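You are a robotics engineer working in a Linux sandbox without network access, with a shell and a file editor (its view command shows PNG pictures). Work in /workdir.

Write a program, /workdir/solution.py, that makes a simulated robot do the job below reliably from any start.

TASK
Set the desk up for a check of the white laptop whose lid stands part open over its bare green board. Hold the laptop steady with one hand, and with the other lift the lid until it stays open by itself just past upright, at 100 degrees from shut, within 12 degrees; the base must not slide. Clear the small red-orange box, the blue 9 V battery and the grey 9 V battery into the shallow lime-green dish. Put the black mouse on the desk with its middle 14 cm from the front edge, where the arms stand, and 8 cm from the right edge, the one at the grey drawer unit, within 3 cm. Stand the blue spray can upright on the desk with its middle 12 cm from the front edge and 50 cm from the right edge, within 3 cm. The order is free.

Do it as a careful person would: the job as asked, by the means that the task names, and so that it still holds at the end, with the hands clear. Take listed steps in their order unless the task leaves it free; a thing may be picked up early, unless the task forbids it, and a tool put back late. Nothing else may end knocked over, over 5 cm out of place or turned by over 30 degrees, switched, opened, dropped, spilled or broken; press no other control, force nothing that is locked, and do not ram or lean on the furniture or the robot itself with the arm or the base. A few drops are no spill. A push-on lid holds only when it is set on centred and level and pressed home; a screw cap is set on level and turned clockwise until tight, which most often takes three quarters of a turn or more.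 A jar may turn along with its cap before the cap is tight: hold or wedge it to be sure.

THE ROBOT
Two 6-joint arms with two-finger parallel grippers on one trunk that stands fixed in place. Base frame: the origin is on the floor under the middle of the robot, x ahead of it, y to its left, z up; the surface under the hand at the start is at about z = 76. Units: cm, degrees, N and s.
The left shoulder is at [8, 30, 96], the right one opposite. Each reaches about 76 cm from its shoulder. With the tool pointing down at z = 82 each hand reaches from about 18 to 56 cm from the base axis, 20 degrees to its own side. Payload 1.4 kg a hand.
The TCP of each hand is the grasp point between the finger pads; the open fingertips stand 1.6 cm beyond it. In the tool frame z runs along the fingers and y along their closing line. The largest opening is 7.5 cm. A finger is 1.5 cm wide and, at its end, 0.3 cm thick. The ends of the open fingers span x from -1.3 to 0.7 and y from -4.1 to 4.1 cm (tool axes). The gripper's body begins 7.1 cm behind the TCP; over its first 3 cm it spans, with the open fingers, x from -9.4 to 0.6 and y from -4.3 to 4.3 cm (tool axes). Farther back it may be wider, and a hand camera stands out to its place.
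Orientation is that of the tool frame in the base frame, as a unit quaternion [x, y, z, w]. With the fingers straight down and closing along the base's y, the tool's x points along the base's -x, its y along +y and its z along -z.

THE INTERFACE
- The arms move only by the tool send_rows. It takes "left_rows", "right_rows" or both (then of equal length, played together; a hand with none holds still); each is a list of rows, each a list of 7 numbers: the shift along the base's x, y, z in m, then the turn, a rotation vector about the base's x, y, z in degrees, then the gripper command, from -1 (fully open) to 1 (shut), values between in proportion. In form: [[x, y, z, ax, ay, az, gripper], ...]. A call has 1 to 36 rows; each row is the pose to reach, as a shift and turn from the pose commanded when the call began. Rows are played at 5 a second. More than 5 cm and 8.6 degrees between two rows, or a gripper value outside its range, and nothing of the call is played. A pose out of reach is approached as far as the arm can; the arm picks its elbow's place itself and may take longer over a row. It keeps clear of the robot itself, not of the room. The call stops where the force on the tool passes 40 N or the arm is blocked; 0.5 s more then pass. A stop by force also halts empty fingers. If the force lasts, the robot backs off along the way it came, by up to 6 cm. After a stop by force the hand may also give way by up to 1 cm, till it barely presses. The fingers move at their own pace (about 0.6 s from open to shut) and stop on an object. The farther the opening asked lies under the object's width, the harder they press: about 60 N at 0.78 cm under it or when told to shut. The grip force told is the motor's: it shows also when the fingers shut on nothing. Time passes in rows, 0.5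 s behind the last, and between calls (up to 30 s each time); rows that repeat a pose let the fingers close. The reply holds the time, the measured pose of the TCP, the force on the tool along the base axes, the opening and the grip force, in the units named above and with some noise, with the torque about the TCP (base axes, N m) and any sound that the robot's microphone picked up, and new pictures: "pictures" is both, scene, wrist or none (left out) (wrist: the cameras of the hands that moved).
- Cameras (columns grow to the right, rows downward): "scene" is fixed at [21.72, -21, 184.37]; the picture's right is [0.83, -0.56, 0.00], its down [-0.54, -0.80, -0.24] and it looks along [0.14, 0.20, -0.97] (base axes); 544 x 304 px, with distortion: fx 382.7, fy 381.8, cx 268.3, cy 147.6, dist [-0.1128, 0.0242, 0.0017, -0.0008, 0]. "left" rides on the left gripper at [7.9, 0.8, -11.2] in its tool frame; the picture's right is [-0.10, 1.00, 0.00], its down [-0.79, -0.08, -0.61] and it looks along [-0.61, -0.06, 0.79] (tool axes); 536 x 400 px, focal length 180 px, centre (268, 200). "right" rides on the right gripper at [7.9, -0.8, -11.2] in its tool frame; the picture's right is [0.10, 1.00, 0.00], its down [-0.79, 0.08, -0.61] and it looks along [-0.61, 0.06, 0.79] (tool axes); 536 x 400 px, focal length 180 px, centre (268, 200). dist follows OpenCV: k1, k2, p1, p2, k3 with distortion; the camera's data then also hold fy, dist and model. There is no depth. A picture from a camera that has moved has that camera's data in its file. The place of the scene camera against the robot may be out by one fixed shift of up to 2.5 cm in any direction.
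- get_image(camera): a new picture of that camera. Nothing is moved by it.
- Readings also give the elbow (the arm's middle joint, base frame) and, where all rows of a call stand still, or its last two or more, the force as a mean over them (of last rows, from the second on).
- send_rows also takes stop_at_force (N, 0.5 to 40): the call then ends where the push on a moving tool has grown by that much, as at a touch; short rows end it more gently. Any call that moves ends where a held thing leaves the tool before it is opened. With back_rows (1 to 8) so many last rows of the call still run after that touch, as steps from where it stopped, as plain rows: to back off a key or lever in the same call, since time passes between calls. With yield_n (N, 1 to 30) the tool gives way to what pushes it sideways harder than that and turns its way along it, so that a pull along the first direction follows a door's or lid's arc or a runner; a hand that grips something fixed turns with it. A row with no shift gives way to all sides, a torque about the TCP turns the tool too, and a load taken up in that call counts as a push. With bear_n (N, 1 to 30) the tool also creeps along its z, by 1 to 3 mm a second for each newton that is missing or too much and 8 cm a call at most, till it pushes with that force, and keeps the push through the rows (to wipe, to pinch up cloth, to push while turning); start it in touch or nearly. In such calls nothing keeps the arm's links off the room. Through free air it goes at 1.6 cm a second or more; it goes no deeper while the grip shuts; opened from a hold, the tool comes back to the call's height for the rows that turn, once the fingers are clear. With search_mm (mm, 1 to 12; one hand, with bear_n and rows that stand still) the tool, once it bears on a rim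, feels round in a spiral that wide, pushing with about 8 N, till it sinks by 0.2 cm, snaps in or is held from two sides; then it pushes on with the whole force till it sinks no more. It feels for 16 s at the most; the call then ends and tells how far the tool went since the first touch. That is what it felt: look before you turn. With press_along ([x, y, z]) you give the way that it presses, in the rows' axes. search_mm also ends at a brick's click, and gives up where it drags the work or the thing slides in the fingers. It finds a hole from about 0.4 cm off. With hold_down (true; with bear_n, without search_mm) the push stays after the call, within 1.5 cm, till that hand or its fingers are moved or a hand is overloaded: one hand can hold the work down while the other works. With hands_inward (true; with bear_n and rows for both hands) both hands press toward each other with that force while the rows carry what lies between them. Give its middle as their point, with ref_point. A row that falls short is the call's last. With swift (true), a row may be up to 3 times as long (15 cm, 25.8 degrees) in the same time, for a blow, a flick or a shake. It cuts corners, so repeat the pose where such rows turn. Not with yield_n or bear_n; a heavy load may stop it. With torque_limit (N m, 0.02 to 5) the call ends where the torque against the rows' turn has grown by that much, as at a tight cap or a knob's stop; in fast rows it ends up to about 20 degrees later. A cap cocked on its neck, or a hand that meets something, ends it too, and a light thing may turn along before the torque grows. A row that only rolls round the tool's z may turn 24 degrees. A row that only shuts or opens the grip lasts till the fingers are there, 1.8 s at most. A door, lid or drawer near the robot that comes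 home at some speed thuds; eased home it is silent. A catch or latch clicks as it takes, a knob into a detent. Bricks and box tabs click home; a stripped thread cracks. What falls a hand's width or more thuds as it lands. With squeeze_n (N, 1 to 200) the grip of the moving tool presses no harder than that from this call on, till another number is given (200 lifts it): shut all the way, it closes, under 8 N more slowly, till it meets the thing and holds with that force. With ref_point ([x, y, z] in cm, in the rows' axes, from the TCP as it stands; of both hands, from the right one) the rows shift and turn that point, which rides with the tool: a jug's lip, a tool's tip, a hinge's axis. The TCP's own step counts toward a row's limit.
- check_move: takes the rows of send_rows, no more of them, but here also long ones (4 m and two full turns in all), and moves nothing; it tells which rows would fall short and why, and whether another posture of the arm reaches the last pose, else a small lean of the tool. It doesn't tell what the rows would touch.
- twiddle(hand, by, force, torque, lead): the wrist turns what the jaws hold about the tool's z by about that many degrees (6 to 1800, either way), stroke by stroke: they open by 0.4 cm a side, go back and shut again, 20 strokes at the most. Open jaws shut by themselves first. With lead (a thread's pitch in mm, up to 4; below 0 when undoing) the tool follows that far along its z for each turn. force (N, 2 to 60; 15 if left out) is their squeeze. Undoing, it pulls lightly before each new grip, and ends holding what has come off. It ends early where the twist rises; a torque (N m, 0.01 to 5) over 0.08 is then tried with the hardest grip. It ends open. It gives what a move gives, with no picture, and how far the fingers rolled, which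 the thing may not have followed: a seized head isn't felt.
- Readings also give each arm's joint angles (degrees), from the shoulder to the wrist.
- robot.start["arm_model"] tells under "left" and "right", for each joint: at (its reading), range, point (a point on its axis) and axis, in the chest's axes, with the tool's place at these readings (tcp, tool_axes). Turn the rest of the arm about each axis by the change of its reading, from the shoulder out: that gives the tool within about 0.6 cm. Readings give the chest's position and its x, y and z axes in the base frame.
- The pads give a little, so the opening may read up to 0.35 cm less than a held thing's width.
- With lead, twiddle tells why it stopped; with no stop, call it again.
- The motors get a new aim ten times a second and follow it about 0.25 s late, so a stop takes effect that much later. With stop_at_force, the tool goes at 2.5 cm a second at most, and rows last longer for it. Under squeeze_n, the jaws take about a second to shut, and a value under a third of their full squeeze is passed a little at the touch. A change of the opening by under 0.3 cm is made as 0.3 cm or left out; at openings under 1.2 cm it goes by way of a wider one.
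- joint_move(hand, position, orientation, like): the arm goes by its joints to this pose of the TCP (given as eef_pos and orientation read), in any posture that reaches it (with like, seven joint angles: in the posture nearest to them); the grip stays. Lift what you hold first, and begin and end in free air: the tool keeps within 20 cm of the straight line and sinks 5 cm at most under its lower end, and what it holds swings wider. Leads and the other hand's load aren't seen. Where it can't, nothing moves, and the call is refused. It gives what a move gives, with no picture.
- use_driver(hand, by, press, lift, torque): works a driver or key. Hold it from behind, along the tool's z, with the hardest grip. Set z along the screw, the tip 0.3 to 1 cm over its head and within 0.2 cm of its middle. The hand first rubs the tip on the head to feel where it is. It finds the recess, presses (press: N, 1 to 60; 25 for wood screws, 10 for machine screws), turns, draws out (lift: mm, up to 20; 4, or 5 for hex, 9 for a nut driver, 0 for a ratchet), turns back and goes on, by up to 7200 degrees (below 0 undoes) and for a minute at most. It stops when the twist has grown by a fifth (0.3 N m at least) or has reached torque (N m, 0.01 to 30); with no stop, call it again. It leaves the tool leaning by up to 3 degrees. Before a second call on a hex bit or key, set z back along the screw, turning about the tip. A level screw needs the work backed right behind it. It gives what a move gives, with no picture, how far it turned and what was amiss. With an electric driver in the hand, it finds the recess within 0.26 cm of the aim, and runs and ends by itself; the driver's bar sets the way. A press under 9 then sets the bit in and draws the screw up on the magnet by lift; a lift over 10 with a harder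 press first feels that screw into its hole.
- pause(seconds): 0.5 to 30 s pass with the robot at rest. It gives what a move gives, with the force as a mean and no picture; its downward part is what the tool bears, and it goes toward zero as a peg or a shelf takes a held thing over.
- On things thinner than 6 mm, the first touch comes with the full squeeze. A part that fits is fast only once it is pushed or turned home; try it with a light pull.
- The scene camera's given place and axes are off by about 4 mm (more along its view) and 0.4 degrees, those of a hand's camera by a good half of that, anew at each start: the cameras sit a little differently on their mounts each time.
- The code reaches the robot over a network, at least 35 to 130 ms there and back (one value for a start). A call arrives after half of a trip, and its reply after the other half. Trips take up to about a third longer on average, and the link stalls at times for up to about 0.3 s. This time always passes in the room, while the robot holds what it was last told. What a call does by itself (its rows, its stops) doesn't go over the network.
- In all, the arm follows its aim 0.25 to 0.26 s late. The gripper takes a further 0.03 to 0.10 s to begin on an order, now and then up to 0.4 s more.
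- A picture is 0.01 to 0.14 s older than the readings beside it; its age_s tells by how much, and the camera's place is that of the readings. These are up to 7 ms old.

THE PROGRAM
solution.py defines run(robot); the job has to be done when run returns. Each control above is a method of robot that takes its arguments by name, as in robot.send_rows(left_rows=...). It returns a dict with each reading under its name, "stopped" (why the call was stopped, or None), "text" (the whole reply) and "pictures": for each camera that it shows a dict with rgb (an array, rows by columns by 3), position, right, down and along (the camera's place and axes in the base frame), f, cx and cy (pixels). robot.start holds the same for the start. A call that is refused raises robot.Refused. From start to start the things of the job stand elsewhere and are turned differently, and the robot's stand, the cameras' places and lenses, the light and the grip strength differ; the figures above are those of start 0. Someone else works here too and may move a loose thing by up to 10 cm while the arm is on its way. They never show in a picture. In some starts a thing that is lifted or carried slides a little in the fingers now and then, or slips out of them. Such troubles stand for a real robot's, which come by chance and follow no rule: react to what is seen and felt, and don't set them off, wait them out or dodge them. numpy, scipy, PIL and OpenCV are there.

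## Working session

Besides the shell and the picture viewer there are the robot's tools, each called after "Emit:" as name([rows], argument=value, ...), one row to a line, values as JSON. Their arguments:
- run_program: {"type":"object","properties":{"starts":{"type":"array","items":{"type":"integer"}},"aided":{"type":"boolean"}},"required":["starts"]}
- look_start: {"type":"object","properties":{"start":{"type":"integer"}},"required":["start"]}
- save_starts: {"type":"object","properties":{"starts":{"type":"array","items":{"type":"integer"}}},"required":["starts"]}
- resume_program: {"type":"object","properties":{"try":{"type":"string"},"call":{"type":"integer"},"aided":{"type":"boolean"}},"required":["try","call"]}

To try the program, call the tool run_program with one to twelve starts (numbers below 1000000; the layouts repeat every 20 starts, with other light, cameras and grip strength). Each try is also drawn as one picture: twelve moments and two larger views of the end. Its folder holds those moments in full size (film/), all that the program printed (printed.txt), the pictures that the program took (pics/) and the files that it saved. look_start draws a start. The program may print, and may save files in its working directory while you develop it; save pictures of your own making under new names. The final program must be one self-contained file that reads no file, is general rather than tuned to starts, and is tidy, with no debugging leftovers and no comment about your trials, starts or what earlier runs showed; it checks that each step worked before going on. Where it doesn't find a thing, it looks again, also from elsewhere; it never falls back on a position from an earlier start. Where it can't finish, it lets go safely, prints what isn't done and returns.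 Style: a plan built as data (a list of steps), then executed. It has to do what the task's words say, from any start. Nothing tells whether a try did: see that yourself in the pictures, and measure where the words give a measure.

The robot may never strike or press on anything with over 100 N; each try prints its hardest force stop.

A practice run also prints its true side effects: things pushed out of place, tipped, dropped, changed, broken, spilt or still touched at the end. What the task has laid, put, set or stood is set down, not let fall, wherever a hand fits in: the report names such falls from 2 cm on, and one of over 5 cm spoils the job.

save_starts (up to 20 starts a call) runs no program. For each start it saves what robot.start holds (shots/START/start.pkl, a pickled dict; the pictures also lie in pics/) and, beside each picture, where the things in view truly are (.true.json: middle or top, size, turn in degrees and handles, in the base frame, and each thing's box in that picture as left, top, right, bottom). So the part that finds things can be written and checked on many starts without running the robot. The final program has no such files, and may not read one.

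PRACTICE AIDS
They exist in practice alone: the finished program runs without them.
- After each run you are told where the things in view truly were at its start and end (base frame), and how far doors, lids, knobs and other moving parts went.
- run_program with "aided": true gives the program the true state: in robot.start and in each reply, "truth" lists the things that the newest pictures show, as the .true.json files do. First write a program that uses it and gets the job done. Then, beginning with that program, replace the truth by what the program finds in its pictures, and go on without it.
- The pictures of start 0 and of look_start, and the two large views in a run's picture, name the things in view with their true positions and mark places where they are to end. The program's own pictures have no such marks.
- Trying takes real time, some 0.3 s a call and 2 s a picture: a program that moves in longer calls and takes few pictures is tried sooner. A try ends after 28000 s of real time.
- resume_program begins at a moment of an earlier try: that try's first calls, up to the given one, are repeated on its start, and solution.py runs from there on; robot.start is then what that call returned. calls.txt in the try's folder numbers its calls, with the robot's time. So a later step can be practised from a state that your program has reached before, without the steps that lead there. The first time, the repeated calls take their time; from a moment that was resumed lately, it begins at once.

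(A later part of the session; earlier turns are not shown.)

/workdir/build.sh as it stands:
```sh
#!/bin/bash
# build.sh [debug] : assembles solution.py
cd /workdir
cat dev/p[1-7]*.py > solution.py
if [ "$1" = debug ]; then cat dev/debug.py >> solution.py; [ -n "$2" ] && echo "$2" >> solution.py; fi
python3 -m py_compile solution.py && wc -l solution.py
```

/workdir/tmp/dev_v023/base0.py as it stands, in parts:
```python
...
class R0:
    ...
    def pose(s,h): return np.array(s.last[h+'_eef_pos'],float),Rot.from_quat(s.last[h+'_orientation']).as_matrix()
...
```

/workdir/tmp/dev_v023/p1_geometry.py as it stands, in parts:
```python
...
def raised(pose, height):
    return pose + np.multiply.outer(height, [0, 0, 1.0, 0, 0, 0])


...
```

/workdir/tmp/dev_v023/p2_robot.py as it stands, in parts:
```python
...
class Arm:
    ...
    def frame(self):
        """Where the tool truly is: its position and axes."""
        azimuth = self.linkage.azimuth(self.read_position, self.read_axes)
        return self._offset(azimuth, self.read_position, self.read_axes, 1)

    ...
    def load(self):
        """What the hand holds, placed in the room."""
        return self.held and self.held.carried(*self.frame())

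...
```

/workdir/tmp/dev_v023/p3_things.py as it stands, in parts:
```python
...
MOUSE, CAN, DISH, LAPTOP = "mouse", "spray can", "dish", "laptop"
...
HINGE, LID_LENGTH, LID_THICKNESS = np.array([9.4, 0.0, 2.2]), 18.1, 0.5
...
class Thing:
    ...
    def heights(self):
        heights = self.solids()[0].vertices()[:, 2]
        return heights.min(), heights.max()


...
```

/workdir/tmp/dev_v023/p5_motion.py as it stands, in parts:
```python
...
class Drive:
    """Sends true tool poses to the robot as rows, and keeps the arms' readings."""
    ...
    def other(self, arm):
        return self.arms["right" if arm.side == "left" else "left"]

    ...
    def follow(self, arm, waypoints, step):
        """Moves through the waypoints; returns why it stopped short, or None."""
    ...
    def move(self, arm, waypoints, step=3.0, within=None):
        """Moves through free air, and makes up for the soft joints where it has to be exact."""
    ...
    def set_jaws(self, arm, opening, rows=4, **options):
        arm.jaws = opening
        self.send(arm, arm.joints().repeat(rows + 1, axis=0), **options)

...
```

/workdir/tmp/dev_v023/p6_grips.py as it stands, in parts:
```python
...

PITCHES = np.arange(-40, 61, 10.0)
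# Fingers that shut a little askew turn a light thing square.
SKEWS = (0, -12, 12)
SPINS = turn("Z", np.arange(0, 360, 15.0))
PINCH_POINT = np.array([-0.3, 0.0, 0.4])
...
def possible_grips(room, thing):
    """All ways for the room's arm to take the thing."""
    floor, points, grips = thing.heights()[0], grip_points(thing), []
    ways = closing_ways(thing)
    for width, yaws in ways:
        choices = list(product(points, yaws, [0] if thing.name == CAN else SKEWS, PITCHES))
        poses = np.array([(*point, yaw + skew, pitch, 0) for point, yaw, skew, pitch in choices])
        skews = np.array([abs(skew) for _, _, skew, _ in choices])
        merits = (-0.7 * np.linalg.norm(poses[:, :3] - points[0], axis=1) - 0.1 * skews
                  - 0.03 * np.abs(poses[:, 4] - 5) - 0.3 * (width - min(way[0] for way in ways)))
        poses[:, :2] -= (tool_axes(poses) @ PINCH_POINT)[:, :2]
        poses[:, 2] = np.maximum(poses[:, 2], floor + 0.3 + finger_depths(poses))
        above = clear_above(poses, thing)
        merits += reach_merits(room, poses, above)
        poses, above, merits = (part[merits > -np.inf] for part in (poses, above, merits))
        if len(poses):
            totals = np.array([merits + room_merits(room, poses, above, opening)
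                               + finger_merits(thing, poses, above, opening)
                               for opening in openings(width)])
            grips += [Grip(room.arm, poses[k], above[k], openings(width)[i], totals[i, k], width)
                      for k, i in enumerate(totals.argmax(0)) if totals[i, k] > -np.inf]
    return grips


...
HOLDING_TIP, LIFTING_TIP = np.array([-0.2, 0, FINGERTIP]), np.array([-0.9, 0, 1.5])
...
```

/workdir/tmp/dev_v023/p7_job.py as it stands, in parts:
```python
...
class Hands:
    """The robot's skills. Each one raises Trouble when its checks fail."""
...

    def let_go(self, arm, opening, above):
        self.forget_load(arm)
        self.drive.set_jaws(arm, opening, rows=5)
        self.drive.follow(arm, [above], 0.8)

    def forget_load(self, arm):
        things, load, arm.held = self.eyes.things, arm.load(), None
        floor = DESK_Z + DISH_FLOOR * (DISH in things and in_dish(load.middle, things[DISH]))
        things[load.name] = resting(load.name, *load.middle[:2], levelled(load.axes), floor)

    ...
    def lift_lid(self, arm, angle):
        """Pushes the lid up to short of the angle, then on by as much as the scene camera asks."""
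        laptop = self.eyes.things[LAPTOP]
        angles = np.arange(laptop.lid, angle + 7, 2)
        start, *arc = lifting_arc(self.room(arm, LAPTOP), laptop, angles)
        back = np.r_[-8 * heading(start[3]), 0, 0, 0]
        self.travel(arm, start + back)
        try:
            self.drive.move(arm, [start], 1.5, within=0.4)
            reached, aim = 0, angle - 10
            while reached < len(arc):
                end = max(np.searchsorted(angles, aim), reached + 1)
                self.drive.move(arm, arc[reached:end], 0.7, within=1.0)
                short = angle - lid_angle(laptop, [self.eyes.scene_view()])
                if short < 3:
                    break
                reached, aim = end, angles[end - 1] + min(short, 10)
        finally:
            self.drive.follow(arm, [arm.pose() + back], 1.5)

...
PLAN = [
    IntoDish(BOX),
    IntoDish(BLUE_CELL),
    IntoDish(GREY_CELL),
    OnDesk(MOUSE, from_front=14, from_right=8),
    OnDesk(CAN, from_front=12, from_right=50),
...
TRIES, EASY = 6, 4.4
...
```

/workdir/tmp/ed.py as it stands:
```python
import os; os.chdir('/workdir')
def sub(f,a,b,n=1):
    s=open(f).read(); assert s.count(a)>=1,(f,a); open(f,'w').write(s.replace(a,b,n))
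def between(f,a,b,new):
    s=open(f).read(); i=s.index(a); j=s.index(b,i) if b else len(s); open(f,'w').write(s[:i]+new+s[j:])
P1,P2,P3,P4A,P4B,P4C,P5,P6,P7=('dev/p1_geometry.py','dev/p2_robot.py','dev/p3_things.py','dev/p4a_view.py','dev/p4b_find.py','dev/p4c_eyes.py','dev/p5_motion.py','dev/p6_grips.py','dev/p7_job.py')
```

```bash
cd /workdir/tmp; python3 - <<'E'
from ed import *
sub(P6,"""        merits = (-0.7 * np.linalg.norm(poses[:, :3] - points[0], axis=1) - 0.1 * skews
                  - 0.03 * np.abs(poses[:, 4] - 5) - 0.3 * (width - min(way[0] for way in ways)))
""","""        merits = (-0.7 * np.linalg.norm(poses[:, :3] - points[0], axis=1) - 0.1 * skews
                  - 0.03 * np.abs(poses[:, 4] - 5) - 2 * (poses[:, 4] > FLATTEST_VIEW)
                  - 0.3 * (width - min(way[0] for way in ways)))
""")
sub(P6,"""PITCHES = np.arange(-40, 61, 10.0)
""","""PITCHES = np.arange(-40, 61, 10.0)
# Pitched farther than this, the hand's camera sees too little of the desk to steer by.
FLATTEST_VIEW = 40
""")
sub(P7,"""    def let_go(self, arm, opening, above):
        self.forget_load(arm)
        self.drive.set_jaws(arm, opening, rows=5)
""","""    def let_go(self, arm, opening, above):
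        """Round a low thing the fingertips may touch the ground, so they rise before spreading."""
        low = np.ptp(arm.load().heights()) < 3.5
        self.forget_load(arm)
        if low:
            self.drive.set_jaws(arm, min(arm.held_width + 1.1, opening))
            self.drive.follow(arm, [raised(arm.pose(), 1)], 0.5)
        self.drive.set_jaws(arm, opening, rows=5)
""")
E
cat t23.py; cat ../dev/x_lid.py | head -50
```

```text
# offline planning with noisy measurements; args: first last seeds [move]
from ds import *
class R:
    Refused=ValueError
def free_spot(E,t):
    return min(gaps(t.balls()[None],E.solids(t.name)+[E.desk.mat()])[0]-1.0,E.desk.measure(t.middle).min()-(6 if t.name==DISH else 2.5))>0 and (t.name==DISH or not in_dish(t.middle,E.things[DISH],-2))
a0,a1,seeds=map(int,sys.argv[1:4]); move=len(sys.argv)>4
for s in range(a0,a1+1):
  for seed in range(seeds):
    rng=np.random.default_rng(seed*100+s+7777*move)
    st,T=load(s); r=R(); r.start=st; H=Hands(r); E=H.eyes; E.things,E.desk=truth(T); note=''
    if move:
        for n in rng.choice([BOX,BLUE_CELL,GREY_CELL,MOUSE,CAN,DISH],2,replace=False):
            for _ in range(50):
                t=E.things[n]; p=t.middle+rng.uniform(3,10)*heading(rng.uniform(0,360)); t=resting(n,*p[:2],turn('Z',rng.uniform(0,360)) if n!=DISH else t.axes)
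                if free_spot(E,t) and (n!=DISH or not any(in_dish(o.middle,t,-2) for o in E.others(DISH))): E.things[n]=t; note+=f' {n[:4]}@{E.desk.measure(t.middle).round()}'; break
    common=np.r_[rng.normal(0,.6,2),0]
    for n,t in E.things.items():
        p=t.middle+common+rng.normal(0,.2,3); lid=t.lid
        E.things[n]=resting(n,*p[:2],turn('Z',rng.normal(0,8 if n in(BOX,BLUE_CELL,GREY_CELL) else 1.5))@t.axes); E.things[n].lid=lid
    E.desk=Desk(E.desk.corner+common+np.r_[rng.normal(0,.35,2),0],rng.normal(0,.4))
    for a in H.arms: a.wrist_error=rng.normal(0,2.7,3); a.shift_error=rng.normal(0,.3,3)
    def put(a,p): a.read_position,a.read_axes=(x[0] for x in a.as_read(p[None]))
    def go(a,route,step=3,within=None):
        put(a,route[-1]); a.opening=a.jaws if not a.held else a.opening
    H.drive.move=go; H.drive.follow=go
    for a in H.arms: put(a,VANTAGES[0]*MIRROR[a.side])
    out=f'{s}:{seed}{note}'; todo=list(PLAN[:5]); t0=time.time(); bad=False
    while todo:
      step=next_step(todo,H); todo.remove(step)
      try:
        g=H.choose_grip(step,H.arms,3); a=g.arm; a.jaws=g.opening
        H.travel(a,overhead(H.room(a),g.above)); H.travel(a,g.above,.5); put(a,g.pose); a.opening=g.width; th=E.things.pop(step.name); a.take(th,g.width); put(a,raised(g.pose,carry_height(step.name)))
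        rel=best_release(H.room(a),a.held,g.width,set_down_axes(th),*step.spots(E))
        if rel is None: raise Trouble('there is no release')
        over=raised(rel.pose,carry_height(step.name)-(0.4 if step.watched else 0))
        way=H.room(a).route(over,np.vstack([hand_balls(a.opening),a.held.balls()]),1.4,E.ground); top=max(way[:,2])-max(over[2],a.pose()[2])
        put(a,rel.pose); H.forget_load(a); a.opening=a.jaws=rel.opening; put(a,rel.above); H.park(a)
        skew=wrap(g.pose[3]-th.yaw,90)*(step.name!=CAN)
        if g.merit<3.5 or top>.3 or abs(skew)>1 or abs(g.pose[4])>40: out+=f" | {step.name[:4]} {a.side[0]} p{g.pose[4]:.0f} s{skew:.0f} z{g.pose[2]-76:.1f} m{g.merit:.1f}"+(f' UP{top:.1f}' if top>.3 else ''); bad=True
      except Trouble as e:
        out+=f' | TROUBLE {step.name[:4]} {str(e)[9:24]}'; bad=True
        for a in H.arms:
            if a.held: H.forget_load(a)
            put(a,VANTAGES[0]*MIRROR[a.side])
    try:
        lap=E.things[LAPTOP]; room=H.room(H.arms[0],LAPTOP); room.solids.append(lap.solids()[1]); p=holding_pose(room,lap); H.travel(H.arms[0],overhead(room,p)); put(H.arms[0],p); H.arms[0].opening=0
        H.arms[1].jaws=H.arms[1].opening=0
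        arc=lifting_arc(H.room(H.arms[1],LAPTOP),lap,np.arange(55,107,2)); H.travel(H.arms[1],arc[0]+np.r_[-8*heading(arc[0][3]),0,0,0])
    except Trouble as e: out+=f' | TROUBLE lid {e}'; bad=True
    if bad or seed==0 and s%5==0: print(out,f'{time.time()-t0:.0f}s',flush=True)
def run(robot):
    robot=Spy(robot); D=Drive(robot); L,R=D.arms['left'],D.arms['right']
    def say(t,a):
        r=robot.log[-1][2]
        print(t,a.side,a.pose(),'F',a.force,'w',a.opening,r.get('stopped'),robot.truth['laptop lid']['now'],robot.truth['opened laptop']['centre'],robot.truth['opened laptop']['yaw'],robot.truth['laptop lid']['pivot'])
    try:
        t=robot.truth['opened laptop']; lap=Thing(LAPTOP,np.array(t['centre'])-[0,0,.9],turn('Z',t['yaw']+90),55)
        L.wrist_error=np.array([1.7,0,2.]); L.shift_error=np.array([0,0,-.4]); R.wrist_error=np.array([-3,0,3.]); R.shift_error=np.array([-.5,-.3,0])
        D.move(L,[np.array([36,32,97,-10,10,0.]),np.array([34,27,101,-50,8,0.])]); say('park',L)
        D.move(R,[np.array([34,-30,97,10,10,0.]),np.array([31,-26,101,45,8,0.])]); say('park',R)
        p=lap.at([-7.8,5,1.4]); az=np.degrees(np.arctan2(p[1]-30,p[0]-6))
        A=turn('ZYZ',az,-28,90)@FINGERS_DOWN
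        tipA=lambda q: tool_pose(q-A@[-.2,0,1.6],A)
        D.set_jaws(L,0,squeeze_n=20)
        h=tipA(p+[-5,2,14])
        D.move(L,[np.r_[36,20,101,h[3:]],h]); say('hover',L); robot.get_image(camera='left')
        D.move(L,[tipA(p+[-1,0,4]),tipA(p+[0,0,2])],within=.4); say('near',L); robot.get_image(camera='left')
        D.follow(L,[tipA(p+[0,0,-.3])],step=.4); say('touch',L); robot.get_image(camera='left')
        J=L.joints(); lead=L.linkage.wind_up(J,np.array([-.2,0,1.6]),np.array([0,0,-22.])); print('lead',lead)
        for k in range(4):
            D.lean(L,J,[lead*f for f in np.r_[np.linspace(k/4,(k+1)/4,3),[(k+1)/4]*2]]); say('press %d'%k,L); print(robot.log[-1][2].get('left_mean force'))
        robot.get_image(camera='left'); say('',L)
        D.set_jaws(R,0,squeeze_n=20)
        T=(-.9,0,1.5)
        tip=lambda q,y,pt,t=(0,0,1.6): np.r_[q-tool_axes([0,0,0,y,pt,0])@t,y,pt,0]
        def on(a,off=0): return lap.at(HINGE+turn('Y',a)@[-16.3,-6,-off])
        D.move(R,[np.array([34,-28,98,10,40,0.])]); robot.get_image(camera='right')
        D.move(R,[tip(on(55,2.5)+[-3,0,0],15,80,T),tip(on(55,2.5),15,80,T)],within=.4); say('ready',R); robot.get_image(camera='right')
        a0=48
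        for a in(56,60,70,85,95,100):
            D.follow(R,[tip(on(b),15,80,T) for b in np.linspace(a0,a,5)[1:]],step=.7); r=robot.log[-1][2]; robot.get_image(camera='right'); say('push %d'%a,R); print(tip(on(a),15,80,T)); say('',L); a0=a
        robot.get_image(camera='scene')
        D.move(R,[tip(on(100,5),15,80,T)]); robot.get_image(camera='right'); say('back',R)
        D.lean(L,J,[lead*f for f in np.r_[np.linspace(1,0,9),0]]); robot.get_image(camera='left');say('released',L)
        D.send(L,np.array([[0,0,.5],[0,0,1],[0,0,2],[0,0,3]]),np.zeros((4,3))); robot.get_image(camera='left'); say('up',L)
        robot.pause(seconds=20); robot.get_image(camera='scene'); say('up',L)
    finally:
        pickle.dump(robot.log,open('log.pkl','wb'))  File "<stdin>", line 16
    ""","""    def let_go(self, arm, opening, above):
        ^^^^^^^^^^^^^^^^^^^^^^^^^^^^^^^^^^^^^^^^^^^^^
SyntaxError: invalid syntax. Perhaps you forgot a comma?
```

```bash
cd /workdir/tmp; python3 - <<'E'
from ed import *
sub(P6,'''        merits = (-0.7 * np.linalg.norm(poses[:, :3] - points[0], axis=1) - 0.1 * skews
                  - 0.03 * np.abs(poses[:, 4] - 5) - 0.3 * (width - min(way[0] for way in ways)))
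''','''        merits = (-0.7 * np.linalg.norm(poses[:, :3] - points[0], axis=1) - 0.1 * skews
                  - 0.03 * np.abs(poses[:, 4] - 5) - 2 * (poses[:, 4] > FLATTEST_VIEW)
                  - 0.3 * (width - min(way[0] for way in ways)))
''')
sub(P6,'''PITCHES = np.arange(-40, 61, 10.0)
''','''PITCHES = np.arange(-40, 61, 10.0)
# Pitched farther than this, the hand's camera sees little of the desk to steer by.
FLATTEST_VIEW = 40
''')
sub(P7,'''    def let_go(self, arm, opening, above):
        self.forget_load(arm)
        self.drive.set_jaws(arm, opening, rows=5)
''','''    def let_go(self, arm, opening, above):
        """Round a low thing the fingertips may touch the ground, so they rise before spreading."""
        low = np.ptp(arm.load().heights()) < 3.5
        self.forget_load(arm)
        if low:
            self.drive.set_jaws(arm, min(arm.held_width + 1.2, opening))
            self.drive.follow(arm, [raised(arm.pose(), 1)], 0.5)
        self.drive.set_jaws(arm, opening, rows=5)
''')
E
nproc; cd /workdir; ./build.sh; cd tmp; for a in 0 5 10 15; do (OMP_NUM_THREADS=1 python3 t23.py $a $((a+4)) 2 > o25_$a.txt 2>&1 &) ; done; sleep 330; cat o25_*.txt
```

```text
2
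1791 solution.py
0:0 69s
1:0 | blue l p30 s12 z2.7 m3.3 57s
10:0 71s
10:1 | blue r p30 s-0 z2.7 m5.1 UP0.7 80s
15:0 | red- l p10 s0 z2.3 m5.2 UP3.0 | mous r p-30 s0 z2.2 m3.2 83s
16:1 | red- l p-20 s-12 z2.3 m3.1 65s
5:0 79s
```

```bash
cd /workdir/tmp; while pgrep -f t23.py >/dev/null; do sleep 5; done; cat o25_*.txt
```

```text
0:0 69s
1:0 | blue l p30 s12 z2.7 m3.3 57s
10:0 71s
10:1 | blue r p30 s-0 z2.7 m5.1 UP0.7 80s
14:0 | red- l p0 s-12 z2.3 m3.9 79s
15:0 | red- l p10 s0 z2.3 m5.2 UP3.0 | mous r p-30 s0 z2.2 m3.2 83s
16:1 | red- l p-20 s-12 z2.3 m3.1 65s
19:0 | red- l p0 s0 z2.3 m5.3 UP1.4 59s
19:1 | red- l p0 s-0 z2.3 m5.3 UP1.4 29s
5:0 79s
7:1 | mous r p-20 s0 z2.1 m3.3 71s
```

```bash
cd /workdir; ./build.sh debug "PLAN[:]=PLAN[-1:]; TRIES=1; HOLD_FORCE=7"
```

```text
1895 solution.py
```

Emit:
run_program(starts=[53,55,56], aided=true)

```text
start 53: the program ran to its end; ended at 83 s after 43 calls; force stops 0; side effects: none; picture: runs/025_start53/film.png
truly, at the start (base frame, cm): opened laptop middle [56.7, -14.3, 76.9], turned -100.0 degrees; laptop lid middle [61.1, -15.1, 85.7], turned to 55.0 degrees (shut 0.0, open 130.0); wireless mouse middle [23.5, -18.5, 77.5], turned 168.0 degrees; bare desk edge top [32.5, 36.0, 76.0], turned -90.0 degrees; small orange box middle [30.9, 15.5, 77.2], turned -104.0 degrees; green parts dish middle [33.2, 1.7, 76.9], turned 125.0 degrees; 9 V battery middle [45.6, 14.6, 78.4], turned -55.0 degrees; 9 V battery middle [38.2, -11.8, 78.4], turned 56.0 degrees; contact cleaner can middle [47.3, 21.7, 81.3], turned -162.0 degrees; spray button middle [48.3, 22.5, 87.7], slid to -0.0 (shut 0.0, open 0.2); touchpad bracket middle [59.8, 40.2, 76.2], turned -94.0 degrees; old toothbrush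 middle [61.0, 20.7, 77.3], turned 37.0 degrees; keyboard ribbon middle [66.8, 26.5, 77.2], its own corners [[61.8, 27.8, 76.5], [61.8, 25.4, 76.9], [71.8, 25.1, 77.0], [72.0, 27.5, 77.0]], 100% lying open; laptop fan middle [54.9, -4.8, 77.2], turned to 0.0 degrees (shut 0.0, open 360.0); woven work mat middle [72.3, 25.0, 76.1], turned -92.0 degrees; laptop top case middle [73.3, 27.9, 76.8], turned -93.0 degrees
truly, at the end (base frame, cm): opened laptop middle [56.7, -14.2, 76.9], turned -100.0 degrees; laptop lid middle [67.5, -16.2, 87.0], turned to 98.9 degrees (shut 0.0, open 130.0); wireless mouse middle [23.5, -18.5, 77.5], turned 168.0 degrees; bare desk edge top [32.5, 36.0, 76.0], turned -90.0 degrees; small orange box middle [30.9, 15.5, 77.2], turned -104.0 degrees; green parts dish middle [33.2, 1.7, 76.9], turned 125.0 degrees; 9 V battery middle [45.6, 14.6, 78.4], turned -55.0 degrees; 9 V battery middle [38.2, -11.8, 78.4], turned 56.0 degrees; contact cleaner can middle [47.3, 21.7, 81.3], turned -162.0 degrees; spray button middle [48.3, 22.5, 87.7], slid to -0.0 (shut 0.0, open 0.2); touchpad bracket middle [59.8, 40.2, 76.2], turned -94.0 degrees; old toothbrush middle [61.0, 20.7, 77.3], turned 37.0 degrees; keyboard ribbon middle [66.8, 26.5, 77.2], its own corners [[61.8, 27.8, 76.5], [61.8, 25.4, 76.9], [71.8, 25.1, 77.0], [72.0, 27.5, 77.0]], 100% lying open; laptop fan middle [54.9, -4.7, 77.2], turned to -0.0 degrees (shut 0.0, open 360.0)
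truly, parts that move: laptop lid turns from 0 (shut) to 130 (open) degrees: 55 at the start, 54.8 to 98.9 on the way, 98.9 at the end; spray button slides from 0 (shut) to 2 (open) mm: -0 at the start, -0 to -0 on the way, -0 at the end; laptop fan turns from 0 (shut) to 360 (open) degrees: 0 at the start, 0 to 0 on the way, -0 at the end; tape roll turns from 0 (shut) to 360 (open) degrees: -0 at the start, -0 to -0 on the way, -0 at the end
END [ 43 t= 82.8] real 92s

start 55: the program ran to its end; ended at 80 s after 39 calls; force stops 0; side effects: none; picture: runs/025_start55/film.png
truly, at the start (base frame, cm): opened laptop middle [56.7, -14.3, 76.9], turned -100.0 degrees; laptop lid middle [61.1, -15.1, 85.7], turned to 55.0 degrees (shut 0.0, open 130.0); wireless mouse middle [23.6, -10.1, 77.5], turned 9.0 degrees; bare desk edge top [32.5, 36.0, 76.0], turned -90.0 degrees; small orange box middle [42.4, 12.3, 77.2], turned 53.0 degrees; green parts dish middle [31.4, 0.7, 76.9], turned 178.0 degrees; 9 V battery middle [50.1, 4.6, 78.4], turned 39.0 degrees; 9 V battery middle [41.5, -16.2, 78.4], turned -32.0 degrees; contact cleaner can middle [49.1, 17.7, 81.3], turned 63.0 degrees; spray button middle [48.9, 16.5, 87.7], slid to -0.0 (shut 0.0, open 0.2); old toothbrush middle [61.0, 20.7, 77.3], turned 37.0 degrees; touchpad bracket middle [59.8, 40.2, 76.2], turned -94.0 degrees; keyboard ribbon middle [66.8, 26.5, 77.2], its own corners [[61.8, 27.8, 76.5], [61.8, 25.4, 76.9], [71.8, 25.1, 77.0], [72.0, 27.5, 77.0]], 100% lying open; laptop fan middle [54.9, -4.8, 77.2], turned to 0.0 degrees (shut 0.0, open 360.0); woven work mat middle [72.3, 25.0, 76.1], turned -92.0 degrees; laptop top case middle [73.3, 27.9, 76.8], turned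 -93.0 degrees
truly, at the end (base frame, cm): opened laptop middle [56.7, -14.2, 76.9], turned -100.0 degrees; laptop lid middle [67.2, -16.2, 87.1], turned to 96.6 degrees (shut 0.0, open 130.0); wireless mouse middle [23.6, -10.1, 77.5], turned 9.0 degrees; bare desk edge top [32.5, 36.0, 76.0], turned -90.0 degrees; small orange box middle [42.4, 12.3, 77.2], turned 53.0 degrees; green parts dish middle [31.4, 0.7, 76.9], turned 178.0 degrees; 9 V battery middle [50.1, 4.6, 78.4], turned 39.0 degrees; 9 V battery middle [41.5, -16.2, 78.4], turned -32.0 degrees; contact cleaner can middle [49.1, 17.7, 81.3], turned 63.0 degrees; spray button middle [48.9, 16.5, 87.7], slid to -0.0 (shut 0.0, open 0.2); touchpad bracket middle [59.8, 40.2, 76.2], turned -94.0 degrees; old toothbrush middle [61.0, 20.7, 77.3], turned 37.0 degrees; keyboard ribbon middle [66.8, 26.5, 77.2], its own corners [[61.8, 27.8, 76.5], [61.8, 25.4, 76.9], [71.8, 25.1, 77.0], [72.0, 27.5, 77.0]], 100% lying open
truly, parts that move: laptop lid turns from 0 (shut) to 130 (open) degrees: 55 at the start, 54.8 to 96.6 on the way, 96.6 at the end; spray button slides from 0 (shut) to 2 (open) mm: -0 at the start, -0 to -0 on the way, -0 at the end; laptop fan turns from 0 (shut) to 360 (open) degrees: 0 at the start, 0 to 0 on the way, 0 at the end; tape roll turns from 0 (shut) to 360 (open) degrees: -0 at the start, -0 to -0 on the way, -0 at the end
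END [ 39 t= 79.9] real 88s

start 56: the program ran to its end; ended at 75 s after 33 calls; force stops 0; side effects: none; picture: runs/025_start56/film.png
truly, at the start (base frame, cm): opened laptop middle [56.7, -14.3, 76.9], turned -100.0 degrees; laptop lid middle [61.1, -15.1, 85.7], turned to 55.0 degrees (shut 0.0, open 130.0); wireless mouse middle [24.7, -25.7, 77.5], turned 57.0 degrees; bare desk edge top [32.5, 36.0, 76.0], turned -90.0 degrees; small orange box middle [36.7, 20.7, 77.2], turned 45.0 degrees; green parts dish middle [33.6, -3.6, 76.9], turned 142.0 degrees; 9 V battery middle [44.2, 9.7, 78.4], turned 158.0 degrees; 9 V battery middle [42.3, -25.4, 78.4], turned 83.0 degrees; contact cleaner can middle [47.9, 22.5, 81.3], turned 22.0 degrees; spray button middle [47.0, 21.7, 87.7], slid to -0.0 (shut 0.0, open 0.2); old toothbrush middle [61.0, 20.7, 77.3], turned 37.0 degrees; touchpad bracket middle [59.8, 40.2, 76.2], turned -94.0 degrees; keyboard ribbon middle [66.8, 26.5, 77.2], its own corners [[61.8, 27.8, 76.5], [61.8, 25.4, 76.9], [71.8, 25.1, 77.0], [72.0, 27.5, 77.0]], 100% lying open; laptop fan middle [54.9, -4.8, 77.2], turned to 0.0 degrees (shut 0.0, open 360.0); woven work mat middle [72.3, 25.0, 76.1], turned -92.0 degrees; laptop top case middle [73.3, 27.9, 76.8], turned -93.0 degrees
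truly, at the end (base frame, cm): opened laptop middle [56.6, -14.2, 76.9], turned -100.0 degrees; laptop lid middle [67.2, -16.2, 87.1], turned to 97.4 degrees (shut 0.0, open 130.0); wireless mouse middle [24.7, -25.7, 77.5], turned 57.0 degrees; bare desk edge top [32.5, 36.0, 76.0], turned -90.0 degrees; small orange box middle [36.7, 20.7, 77.2], turned 45.0 degrees; green parts dish middle [33.6, -3.6, 76.9], turned 142.0 degrees; 9 V battery middle [44.2, 9.7, 78.4], turned 158.0 degrees; 9 V battery middle [42.3, -25.4, 78.4], turned 83.0 degrees; contact cleaner can middle [47.9, 22.5, 81.3], turned 22.0 degrees; spray button middle [47.0, 21.7, 87.7], slid to -0.0 (shut 0.0, open 0.2); touchpad bracket middle [59.8, 40.2, 76.2], turned -94.0 degrees; old toothbrush middle [61.0, 20.7, 77.3], turned 37.0 degrees; keyboard ribbon middle [66.8, 26.5, 77.2], its own corners [[61.8, 27.8, 76.5], [61.8, 25.4, 76.9], [71.8, 25.1, 77.0], [72.0, 27.5, 77.0]], 100% lying open
truly, parts that move: laptop lid turns from 0 (shut) to 130 (open) degrees: 55 at the start, 54.8 to 97.4 on the way, 97.4 at the end; spray button slides from 0 (shut) to 2 (open) mm: -0 at the start, -0 to -0 on the way, -0 at the end; laptop fan turns from 0 (shut) to 360 (open) degrees: 0 at the start, 0 to 0 on the way, 0 at the end; tape roll turns from 0 (shut) to 360 (open) degrees: -0 at the start, -0 to -0 on the way, -0 at the end
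END [ 33 t= 75.0] real 82s
```

```bash
cd /workdir; cat > solution.py <<'E'
def run(robot):
    s = robot.start
    for k in ("left_eef_pos", "left_wrist_force", "right_eef_pos", "right_wrist_force", "left_orientation", "right_orientation"):
        print(k, s[k])
    for c in ("left", "right", "scene"):
        robot.get_image(camera=c)
E
```

```text
(no output)
```

Emit:
resume_program(try="023_start53", call=205, aided=true)

```text
start 53: the program ran to its end; ended at 320 s after 3 calls; force stops 0; side effects: laptop is still touched; picture: runs/026_start53/film.png
truly, at the start (base frame, cm): opened laptop middle [56.7, -14.3, 76.9], turned -100.0 degrees; laptop lid middle [61.1, -15.1, 85.7], turned to 55.0 degrees (shut 0.0, open 130.0); wireless mouse middle [23.5, -18.5, 77.5], turned 168.0 degrees; bare desk edge top [32.5, 36.0, 76.0], turned -90.0 degrees; small orange box middle [30.9, 15.5, 77.2], turned -104.0 degrees; green parts dish middle [33.2, 1.7, 76.9], turned 125.0 degrees; 9 V battery middle [45.6, 14.6, 78.4], turned -55.0 degrees; 9 V battery middle [38.2, -11.8, 78.4], turned 56.0 degrees; contact cleaner can middle [47.3, 21.7, 81.3], turned -162.0 degrees; spray button middle [48.3, 22.5, 87.7], slid to -0.0 (shut 0.0, open 0.2); touchpad bracket middle [59.8, 40.2, 76.2], turned -94.0 degrees; old toothbrush middle [61.0, 20.7, 77.3], turned 37.0 degrees; keyboard ribbon middle [66.8, 26.5, 77.2], its own corners [[61.8, 27.8, 76.5], [61.8, 25.4, 76.9], [71.8, 25.1, 77.0], [72.0, 27.5, 77.0]], 100% lying open; laptop fan middle [54.9, -4.8, 77.2], turned to 0.0 degrees (shut 0.0, open 360.0); woven work mat middle [72.3, 25.0, 76.1], turned -92.0 degrees; laptop top case middle [73.3, 27.9, 76.8], turned -93.0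 degrees
truly, at the end (base frame, cm): opened laptop middle [56.7, -14.3, 76.9], turned -100.0 degrees; laptop lid middle [61.0, -15.1, 85.7], turned to 54.8 degrees (shut 0.0, open 130.0); bare desk edge top [32.5, 36.0, 76.0], turned -90.0 degrees; small orange box middle [35.3, -1.6, 77.6], turned -59.0 degrees; green parts dish middle [33.2, 1.7, 76.9], turned 125.0 degrees; 9 V battery middle [30.8, 4.9, 78.8], turned -49.0 degrees; 9 V battery middle [33.2, 1.9, 78.8], turned 130.0 degrees; contact cleaner can middle [31.9, 15.7, 81.3], turned -126.0 degrees; laptop fan middle [54.9, -4.8, 77.2], turned to -0.0 degrees (shut 0.0, open 360.0); card reader middle [70.7, -6.8, 76.7], turned -100.0 degrees; tape dispenser middle [77.6, -11.1, 81.0], turned -90.0 degrees; tape roll middle [78.8, -11.1, 82.8], turned to -0.0 degrees (shut 0.0, open 360.0); orange precision screwdriver middle [70.9, 7.4, 76.8], turned 99.0 degrees; red precision screwdriver middle [69.1, 12.9, 76.9], turned 86.0 degrees; old toothbrush middle [61.0, 20.7, 77.3], turned 37.0 degrees; clear bit cover middle [81.0, -3.7, 82.9], turned -105.0 degrees
truly, parts that move: laptop lid turns from 0 (shut) to 130 (open) degrees: 55 at the start, 54.8 to 55 on the way, 54.8 at the end; spray button slides from 0 (shut) to 2 (open) mm: -0 at the start, -0 to -0 on the way, -0 at the end; laptop fan turns from 0 (shut) to 360 (open) degrees: 0 at the start, 0 to 0 on the way, -0 at the end; tape roll turns from 0 (shut) to 360 (open) degrees: -0 at the start, -0 to -0 on the way, -0 at the end
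left_eef_pos [49.0, -8.83, 78.11]
left_wrist_force [-1.7, 1.9, 15.6]
right_eef_pos [51.94, -18.44, 89.07]
right_wrist_force [-2.7, -1.7, 2.1]
left_orientation [-0.408, 0.898, -0.153, 0.068]
right_orientation [-0.111, 0.738, 0.056, 0.663]
```

Emit:
resume_program(try="023_start53", call=206, aided=true)

```text
start 53: the program ran to its end; ended at 325 s after 3 calls; force stops 0; side effects: laptop lid is still touched; laptop is still touched; picture: runs/027_start53/film.png
truly, at the start (base frame, cm): opened laptop middle [56.7, -14.3, 76.9], turned -100.0 degrees; laptop lid middle [61.1, -15.1, 85.7], turned to 55.0 degrees (shut 0.0, open 130.0); wireless mouse middle [23.5, -18.5, 77.5], turned 168.0 degrees; bare desk edge top [32.5, 36.0, 76.0], turned -90.0 degrees; small orange box middle [30.9, 15.5, 77.2], turned -104.0 degrees; green parts dish middle [33.2, 1.7, 76.9], turned 125.0 degrees; 9 V battery middle [45.6, 14.6, 78.4], turned -55.0 degrees; 9 V battery middle [38.2, -11.8, 78.4], turned 56.0 degrees; contact cleaner can middle [47.3, 21.7, 81.3], turned -162.0 degrees; spray button middle [48.3, 22.5, 87.7], slid to -0.0 (shut 0.0, open 0.2); touchpad bracket middle [59.8, 40.2, 76.2], turned -94.0 degrees; old toothbrush middle [61.0, 20.7, 77.3], turned 37.0 degrees; keyboard ribbon middle [66.8, 26.5, 77.2], its own corners [[61.8, 27.8, 76.5], [61.8, 25.4, 76.9], [71.8, 25.1, 77.0], [72.0, 27.5, 77.0]], 100% lying open; laptop fan middle [54.9, -4.8, 77.2], turned to 0.0 degrees (shut 0.0, open 360.0); woven work mat middle [72.3, 25.0, 76.1], turned -92.0 degrees; laptop top case middle [73.3, 27.9, 76.8], turned -93.0 degrees
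truly, at the end (base frame, cm): opened laptop middle [57.2, -14.3, 76.9], turned -99.0 degrees; laptop lid middle [65.2, -15.5, 87.1], turned to 80.0 degrees (shut 0.0, open 130.0); wireless mouse middle [33.9, -25.9, 77.5], turned 171.0 degrees; bare desk edge top [32.5, 36.0, 76.0], turned -90.0 degrees; small orange box middle [35.3, -1.6, 77.6], turned -59.0 degrees; green parts dish middle [33.2, 1.7, 76.9], turned 125.0 degrees; 9 V battery middle [30.8, 4.9, 78.8], turned -49.0 degrees; 9 V battery middle [33.2, 1.9, 78.8], turned 130.0 degrees; contact cleaner can middle [31.9, 15.7, 81.3], turned -126.0 degrees; tape roll middle [78.8, -11.1, 82.8], turned to -0.0 degrees (shut 0.0, open 360.0); card reader middle [70.7, -6.8, 76.7], turned -100.0 degrees; tape dispenser middle [77.6, -11.1, 81.0], turned -90.0 degrees; remote control box middle [86.0, -13.2, 84.6], turned -90.0 degrees; clear bit cover middle [81.0, -3.7, 82.9], turned -105.0 degrees; bit holder middle [81.1, -3.7, 78.3], turned -105.0 degrees; orange precision screwdriver middle [70.9, 7.4, 76.8], turned 99.0 degrees
truly, parts that move: laptop lid turns from 0 (shut) to 130 (open) degrees: 55 at the start, 54.8 to 80 on the way, 80 at the end; spray button slides from 0 (shut) to 2 (open) mm: -0 at the start, -0 to -0 on the way, -0 at the end; laptop fan turns from 0 (shut) to 360 (open) degrees: 0 at the start, 0 to 0.2 on the way, 0.2 at the end; tape roll turns from 0 (shut) to 360 (open) degrees: -0 at the start, -0 to -0 on the way, -0 at the end
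left_eef_pos [49.31, -9.04, 78.06]
left_wrist_force [-4.4, 3.7, 14.5]
right_eef_pos [61.67, -19.58, 90.93]
right_wrist_force [-7.5, 0.3, -0.5]
left_orientation [-0.409, 0.896, -0.159, 0.072]
right_orientation [-0.125, 0.769, 0.067, 0.623]
```

```bash
cd /workdir; cat > dev/x_lid4.py <<'E'
_send4=Drive.send
def _s4(self,arm,*a,**k):
    r=_send4(self,arm,*a,**k)
    if arm.side=='right' and arm.pose()[4]>65:
        p,ax=arm.frame(); lap=HANDS[0].eyes.things[LAPTOP]; q=(p+ax@LIFTING_TIP-lap.position)@lap.axes-HINGE
        print('END r %.1f a %.0f'%(np.hypot(q[0],q[2]),np.degrees(np.arctan2(q[2],-q[0]))),arm.force,'H',self.other(arm).read_position,self.other(arm).force)
    return r
Drive.send=_s4
HANDS=[]
_ol=Hands.open_lid
def _o4(self,angle): HANDS.append(self); _ol(self,angle)
Hands.open_lid=_o4
PLAN[:]=PLAN[-1:]; TRIES=1
E
./build.sh debug "$(cat dev/x_lid4.py; echo HOLD_FORCE=2)"
```

```text
1908 solution.py
```

Emit:
run_program(starts=[53,55])

```text
start 53: the program ran to its end; ended at 82 s after 41 calls; force stops 0; side effects: none; picture: runs/028_start53/film.png
truly, at the start (base frame, cm): opened laptop middle [56.7, -14.3, 76.9], turned -100.0 degrees; laptop lid middle [61.1, -15.1, 85.7], turned to 55.0 degrees (shut 0.0, open 130.0); wireless mouse middle [23.5, -18.5, 77.5], turned 168.0 degrees; bare desk edge top [32.5, 36.0, 76.0], turned -90.0 degrees; small orange box middle [30.9, 15.5, 77.2], turned -104.0 degrees; green parts dish middle [33.2, 1.7, 76.9], turned 125.0 degrees; 9 V battery middle [45.6, 14.6, 78.4], turned -55.0 degrees; 9 V battery middle [38.2, -11.8, 78.4], turned 56.0 degrees; contact cleaner can middle [47.3, 21.7, 81.3], turned -162.0 degrees; spray button middle [48.3, 22.5, 87.7], slid to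 -0.0 (shut 0.0, open 0.2); touchpad bracket middle [59.8, 40.2, 76.2], turned -94.0 degrees; old toothbrush middle [61.0, 20.7, 77.3], turned 37.0 degrees; keyboard ribbon middle [66.8, 26.5, 77.2], its own corners [[61.8, 27.8, 76.5], [61.8, 25.4, 76.9], [71.8, 25.1, 77.0], [72.0, 27.5, 77.0]], 100% lying open; laptop fan middle [54.9, -4.8, 77.2], turned to 0.0 degrees (shut 0.0, open 360.0); woven work mat middle [72.3, 25.0, 76.1], turned -92.0 degrees; laptop top case middle [73.3, 27.9, 76.8], turned -93.0 degrees
truly, at the end (base frame, cm): opened laptop middle [57.8, -14.5, 76.9], turned -94.0 degrees; laptop lid middle [68.4, -15.3, 87.1], turned to 96.1 degrees (shut 0.0, open 130.0); wireless mouse middle [23.5, -18.5, 77.5], turned 168.0 degrees; bare desk edge top [32.5, 36.0, 76.0], turned -90.0 degrees; small orange box middle [30.9, 15.5, 77.2], turned -104.0 degrees; green parts dish middle [33.2, 1.7, 76.9], turned 125.0 degrees; 9 V battery middle [45.6, 14.6, 78.4], turned -55.0 degrees; 9 V battery middle [38.2, -11.8, 78.4], turned 56.0 degrees; contact cleaner can middle [47.3, 21.7, 81.3], turned -162.0 degrees; spray button middle [48.3, 22.5, 87.7], slid to -0.0 (shut 0.0, open 0.2); touchpad bracket middle [59.8, 40.2, 76.2], turned -94.0 degrees; old toothbrush middle [61.0, 20.7, 77.3], turned 37.0 degrees; laptop fan middle [55.1, -5.3, 77.2], turned to 0.2 degrees (shut 0.0, open 360.0); keyboard ribbon middle [66.8, 26.5, 77.2], its own corners [[61.8, 27.8, 76.5], [61.8, 25.4, 76.9], [71.8, 25.1, 77.0], [72.0, 27.5, 77.0]], 100% lying open
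truly, parts that move: laptop lid turns from 0 (shut) to 130 (open) degrees: 55 at the start, 54.8 to 96.1 on the way, 96.1 at the end; spray button slides from 0 (shut) to 2 (open) mm: -0 at the start, -0 to -0 on the way, -0 at the end; laptop fan turns from 0 (shut) to 360 (open) degrees: 0 at the start, 0 to 0.2 on the way, 0.2 at the end; tape roll turns from 0 (shut) to 360 (open) degrees: -0 at the start, -0 to -0 on the way, -0 at the end
END r 22.2 a 31 [-1.6 -1.2  3.1] H [49.5  -9.2  77.92] [-1.5  0.9  3.7]
END r 16.2 a 44 [-2.5 -1.5 -0.7] H [49.5  -9.2  77.91] [-3.   1.1  3.3]
END r 13.2 a 82 [-9.2  0.4  0.2] H [50.28 -9.59 78.16] [-2.4  1.7  1.3]
END r 17.5 a 91 [-3.9  0.3 -0.6] H [50.28 -9.54 78.14] [-2.   1.9  2. ]
END r 17.4 a 91 [ 3.9  0.1 -1.6] H [50.28 -9.54 78.13] [-1.9  1.6  1.5]
END r 16.0 a 88 [ 2.9  0.1 -3.2] H [50.24 -9.55 78.16] [-1.2  1.7  1.8]
END r 16.8 a 94 [-7.1 -0.3  1.9] H [50.24 -9.54 78.15] [-1.6  2.1  1.8]
END r 16.7 a 98 [-6.5  0.3  2.3] H [50.24 -9.54 78.14] [-0.7  0.7  2. ]
END r 16.0 a 73 [ 3.4  0.6 -1.8] H [50.24 -9.53 78.14] [-2.   2.   2.4]
END [ 41 t= 82.2] real 94s

start 55: the program ran to its end; ended at 75 s after 34 calls; force stops 0; side effects: none; picture: runs/028_start55/film.png
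truly, at the start (base frame, cm): opened laptop middle [56.7, -14.3, 76.9], turned -100.0 degrees; laptop lid middle [61.1, -15.1, 85.7], turned to 55.0 degrees (shut 0.0, open 130.0); wireless mouse middle [23.6, -10.1, 77.5], turned 9.0 degrees; bare desk edge top [32.5, 36.0, 76.0], turned -90.0 degrees; small orange box middle [42.4, 12.3, 77.2], turned 53.0 degrees; green parts dish middle [31.4, 0.7, 76.9], turned 178.0 degrees; 9 V battery middle [50.1, 4.6, 78.4], turned 39.0 degrees; 9 V battery middle [41.5, -16.2, 78.4], turned -32.0 degrees; contact cleaner can middle [49.1, 17.7, 81.3], turned 63.0 degrees; spray button middle [48.9, 16.5, 87.7], slid to -0.0 (shut 0.0, open 0.2); old toothbrush middle [61.0, 20.7, 77.3], turned 37.0 degrees; touchpad bracket middle [59.8, 40.2, 76.2], turned -94.0 degrees; keyboard ribbon middle [66.8, 26.5, 77.2], its own corners [[61.8, 27.8, 76.5], [61.8, 25.4, 76.9], [71.8, 25.1, 77.0], [72.0, 27.5, 77.0]], 100% lying open; laptop fan middle [54.9, -4.8, 77.2], turned to 0.0 degrees (shut 0.0, open 360.0); woven work mat middle [72.3, 25.0, 76.1], turned -92.0 degrees; laptop top case middle [73.3, 27.9, 76.8], turned -93.0 degrees
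truly, at the end (base frame, cm): opened laptop middle [56.8, -14.3, 76.9], turned -100.0 degrees; laptop lid middle [67.4, -16.1, 87.1], turned to 97.3 degrees (shut 0.0, open 130.0); wireless mouse middle [23.6, -10.1, 77.5], turned 9.0 degrees; bare desk edge top [32.5, 36.0, 76.0], turned -90.0 degrees; small orange box middle [42.4, 12.3, 77.2], turned 53.0 degrees; green parts dish middle [31.4, 0.7, 76.9], turned 178.0 degrees; 9 V battery middle [50.1, 4.6, 78.4], turned 39.0 degrees; 9 V battery middle [41.5, -16.2, 78.4], turned -32.0 degrees; contact cleaner can middle [49.1, 17.7, 81.3], turned 63.0 degrees; spray button middle [48.9, 16.5, 87.7], slid to -0.0 (shut 0.0, open 0.2); touchpad bracket middle [59.8, 40.2, 76.2], turned -94.0 degrees; old toothbrush middle [61.0, 20.7, 77.3], turned 37.0 degrees; keyboard ribbon middle [66.8, 26.5, 77.2], its own corners [[61.8, 27.8, 76.5], [61.8, 25.4, 76.9], [71.8, 25.1, 77.0], [72.0, 27.5, 77.0]], 100% lying open
truly, parts that move: laptop lid turns from 0 (shut) to 130 (open) degrees: 55 at the start, 54.8 to 97.3 on the way, 97.3 at the end; spray button slides from 0 (shut) to 2 (open) mm: -0 at the start, -0 to -0 on the way, -0 at the end; laptop fan turns from 0 (shut) to 360 (open) degrees: 0 at the start, 0 to 0 on the way, 0 at the end; tape roll turns from 0 (shut) to 360 (open) degrees: -0 at the start, -0 to -0 on the way, -0 at the end
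END r 21.6 a 31 [ 0.1 -0.3  1.9] H [ 49.29 -10.51  78.8 ] [-5.   4.   0.6]
END r 16.2 a 43 [-3.  -1.5  2.3] H [ 49.29 -10.51  78.8 ] [-4.1  3.8  0.3]
END r 14.1 a 83 [-6.9  1.2  0.4] H [ 49.34 -10.54  78.84] [-3.4  3.   0.4]
END r 16.2 a 90 [-3.3  0.7 -0.7] H [ 49.34 -10.54  78.84] [-4.2  4.5  0.2]
END r 16.2 a 93 [-7.2  0.2  0. ] H [ 49.35 -10.54  78.84] [-3.2  3.3  0.9]
END r 18.2 a 75 [ 4.3  0.5 -1.2] H [ 49.35 -10.54  78.85] [-3.4  3.6  1.9]
END [ 34 t= 74.3] real 88s
```

```bash
cd /workdir/tmp; python3 - <<'E'
from ed import *
sub(P7,'''                self.drive.move(arm, arc[reached:end], 0.7, within=1.0)
''','''                # Short strides keep the soft arm from sagging down the lid and losing leverage.
                for stride in np.array_split(arc[reached:end], np.ceil((end - reached) / 3)):
                    self.drive.move(arm, stride, 0.7, within=1.0)
''')
E
cd ..; ./build.sh debug "$(cat dev/x_lid4.py; echo HOLD_FORCE=2)"
```

```text
1910 solution.py
```

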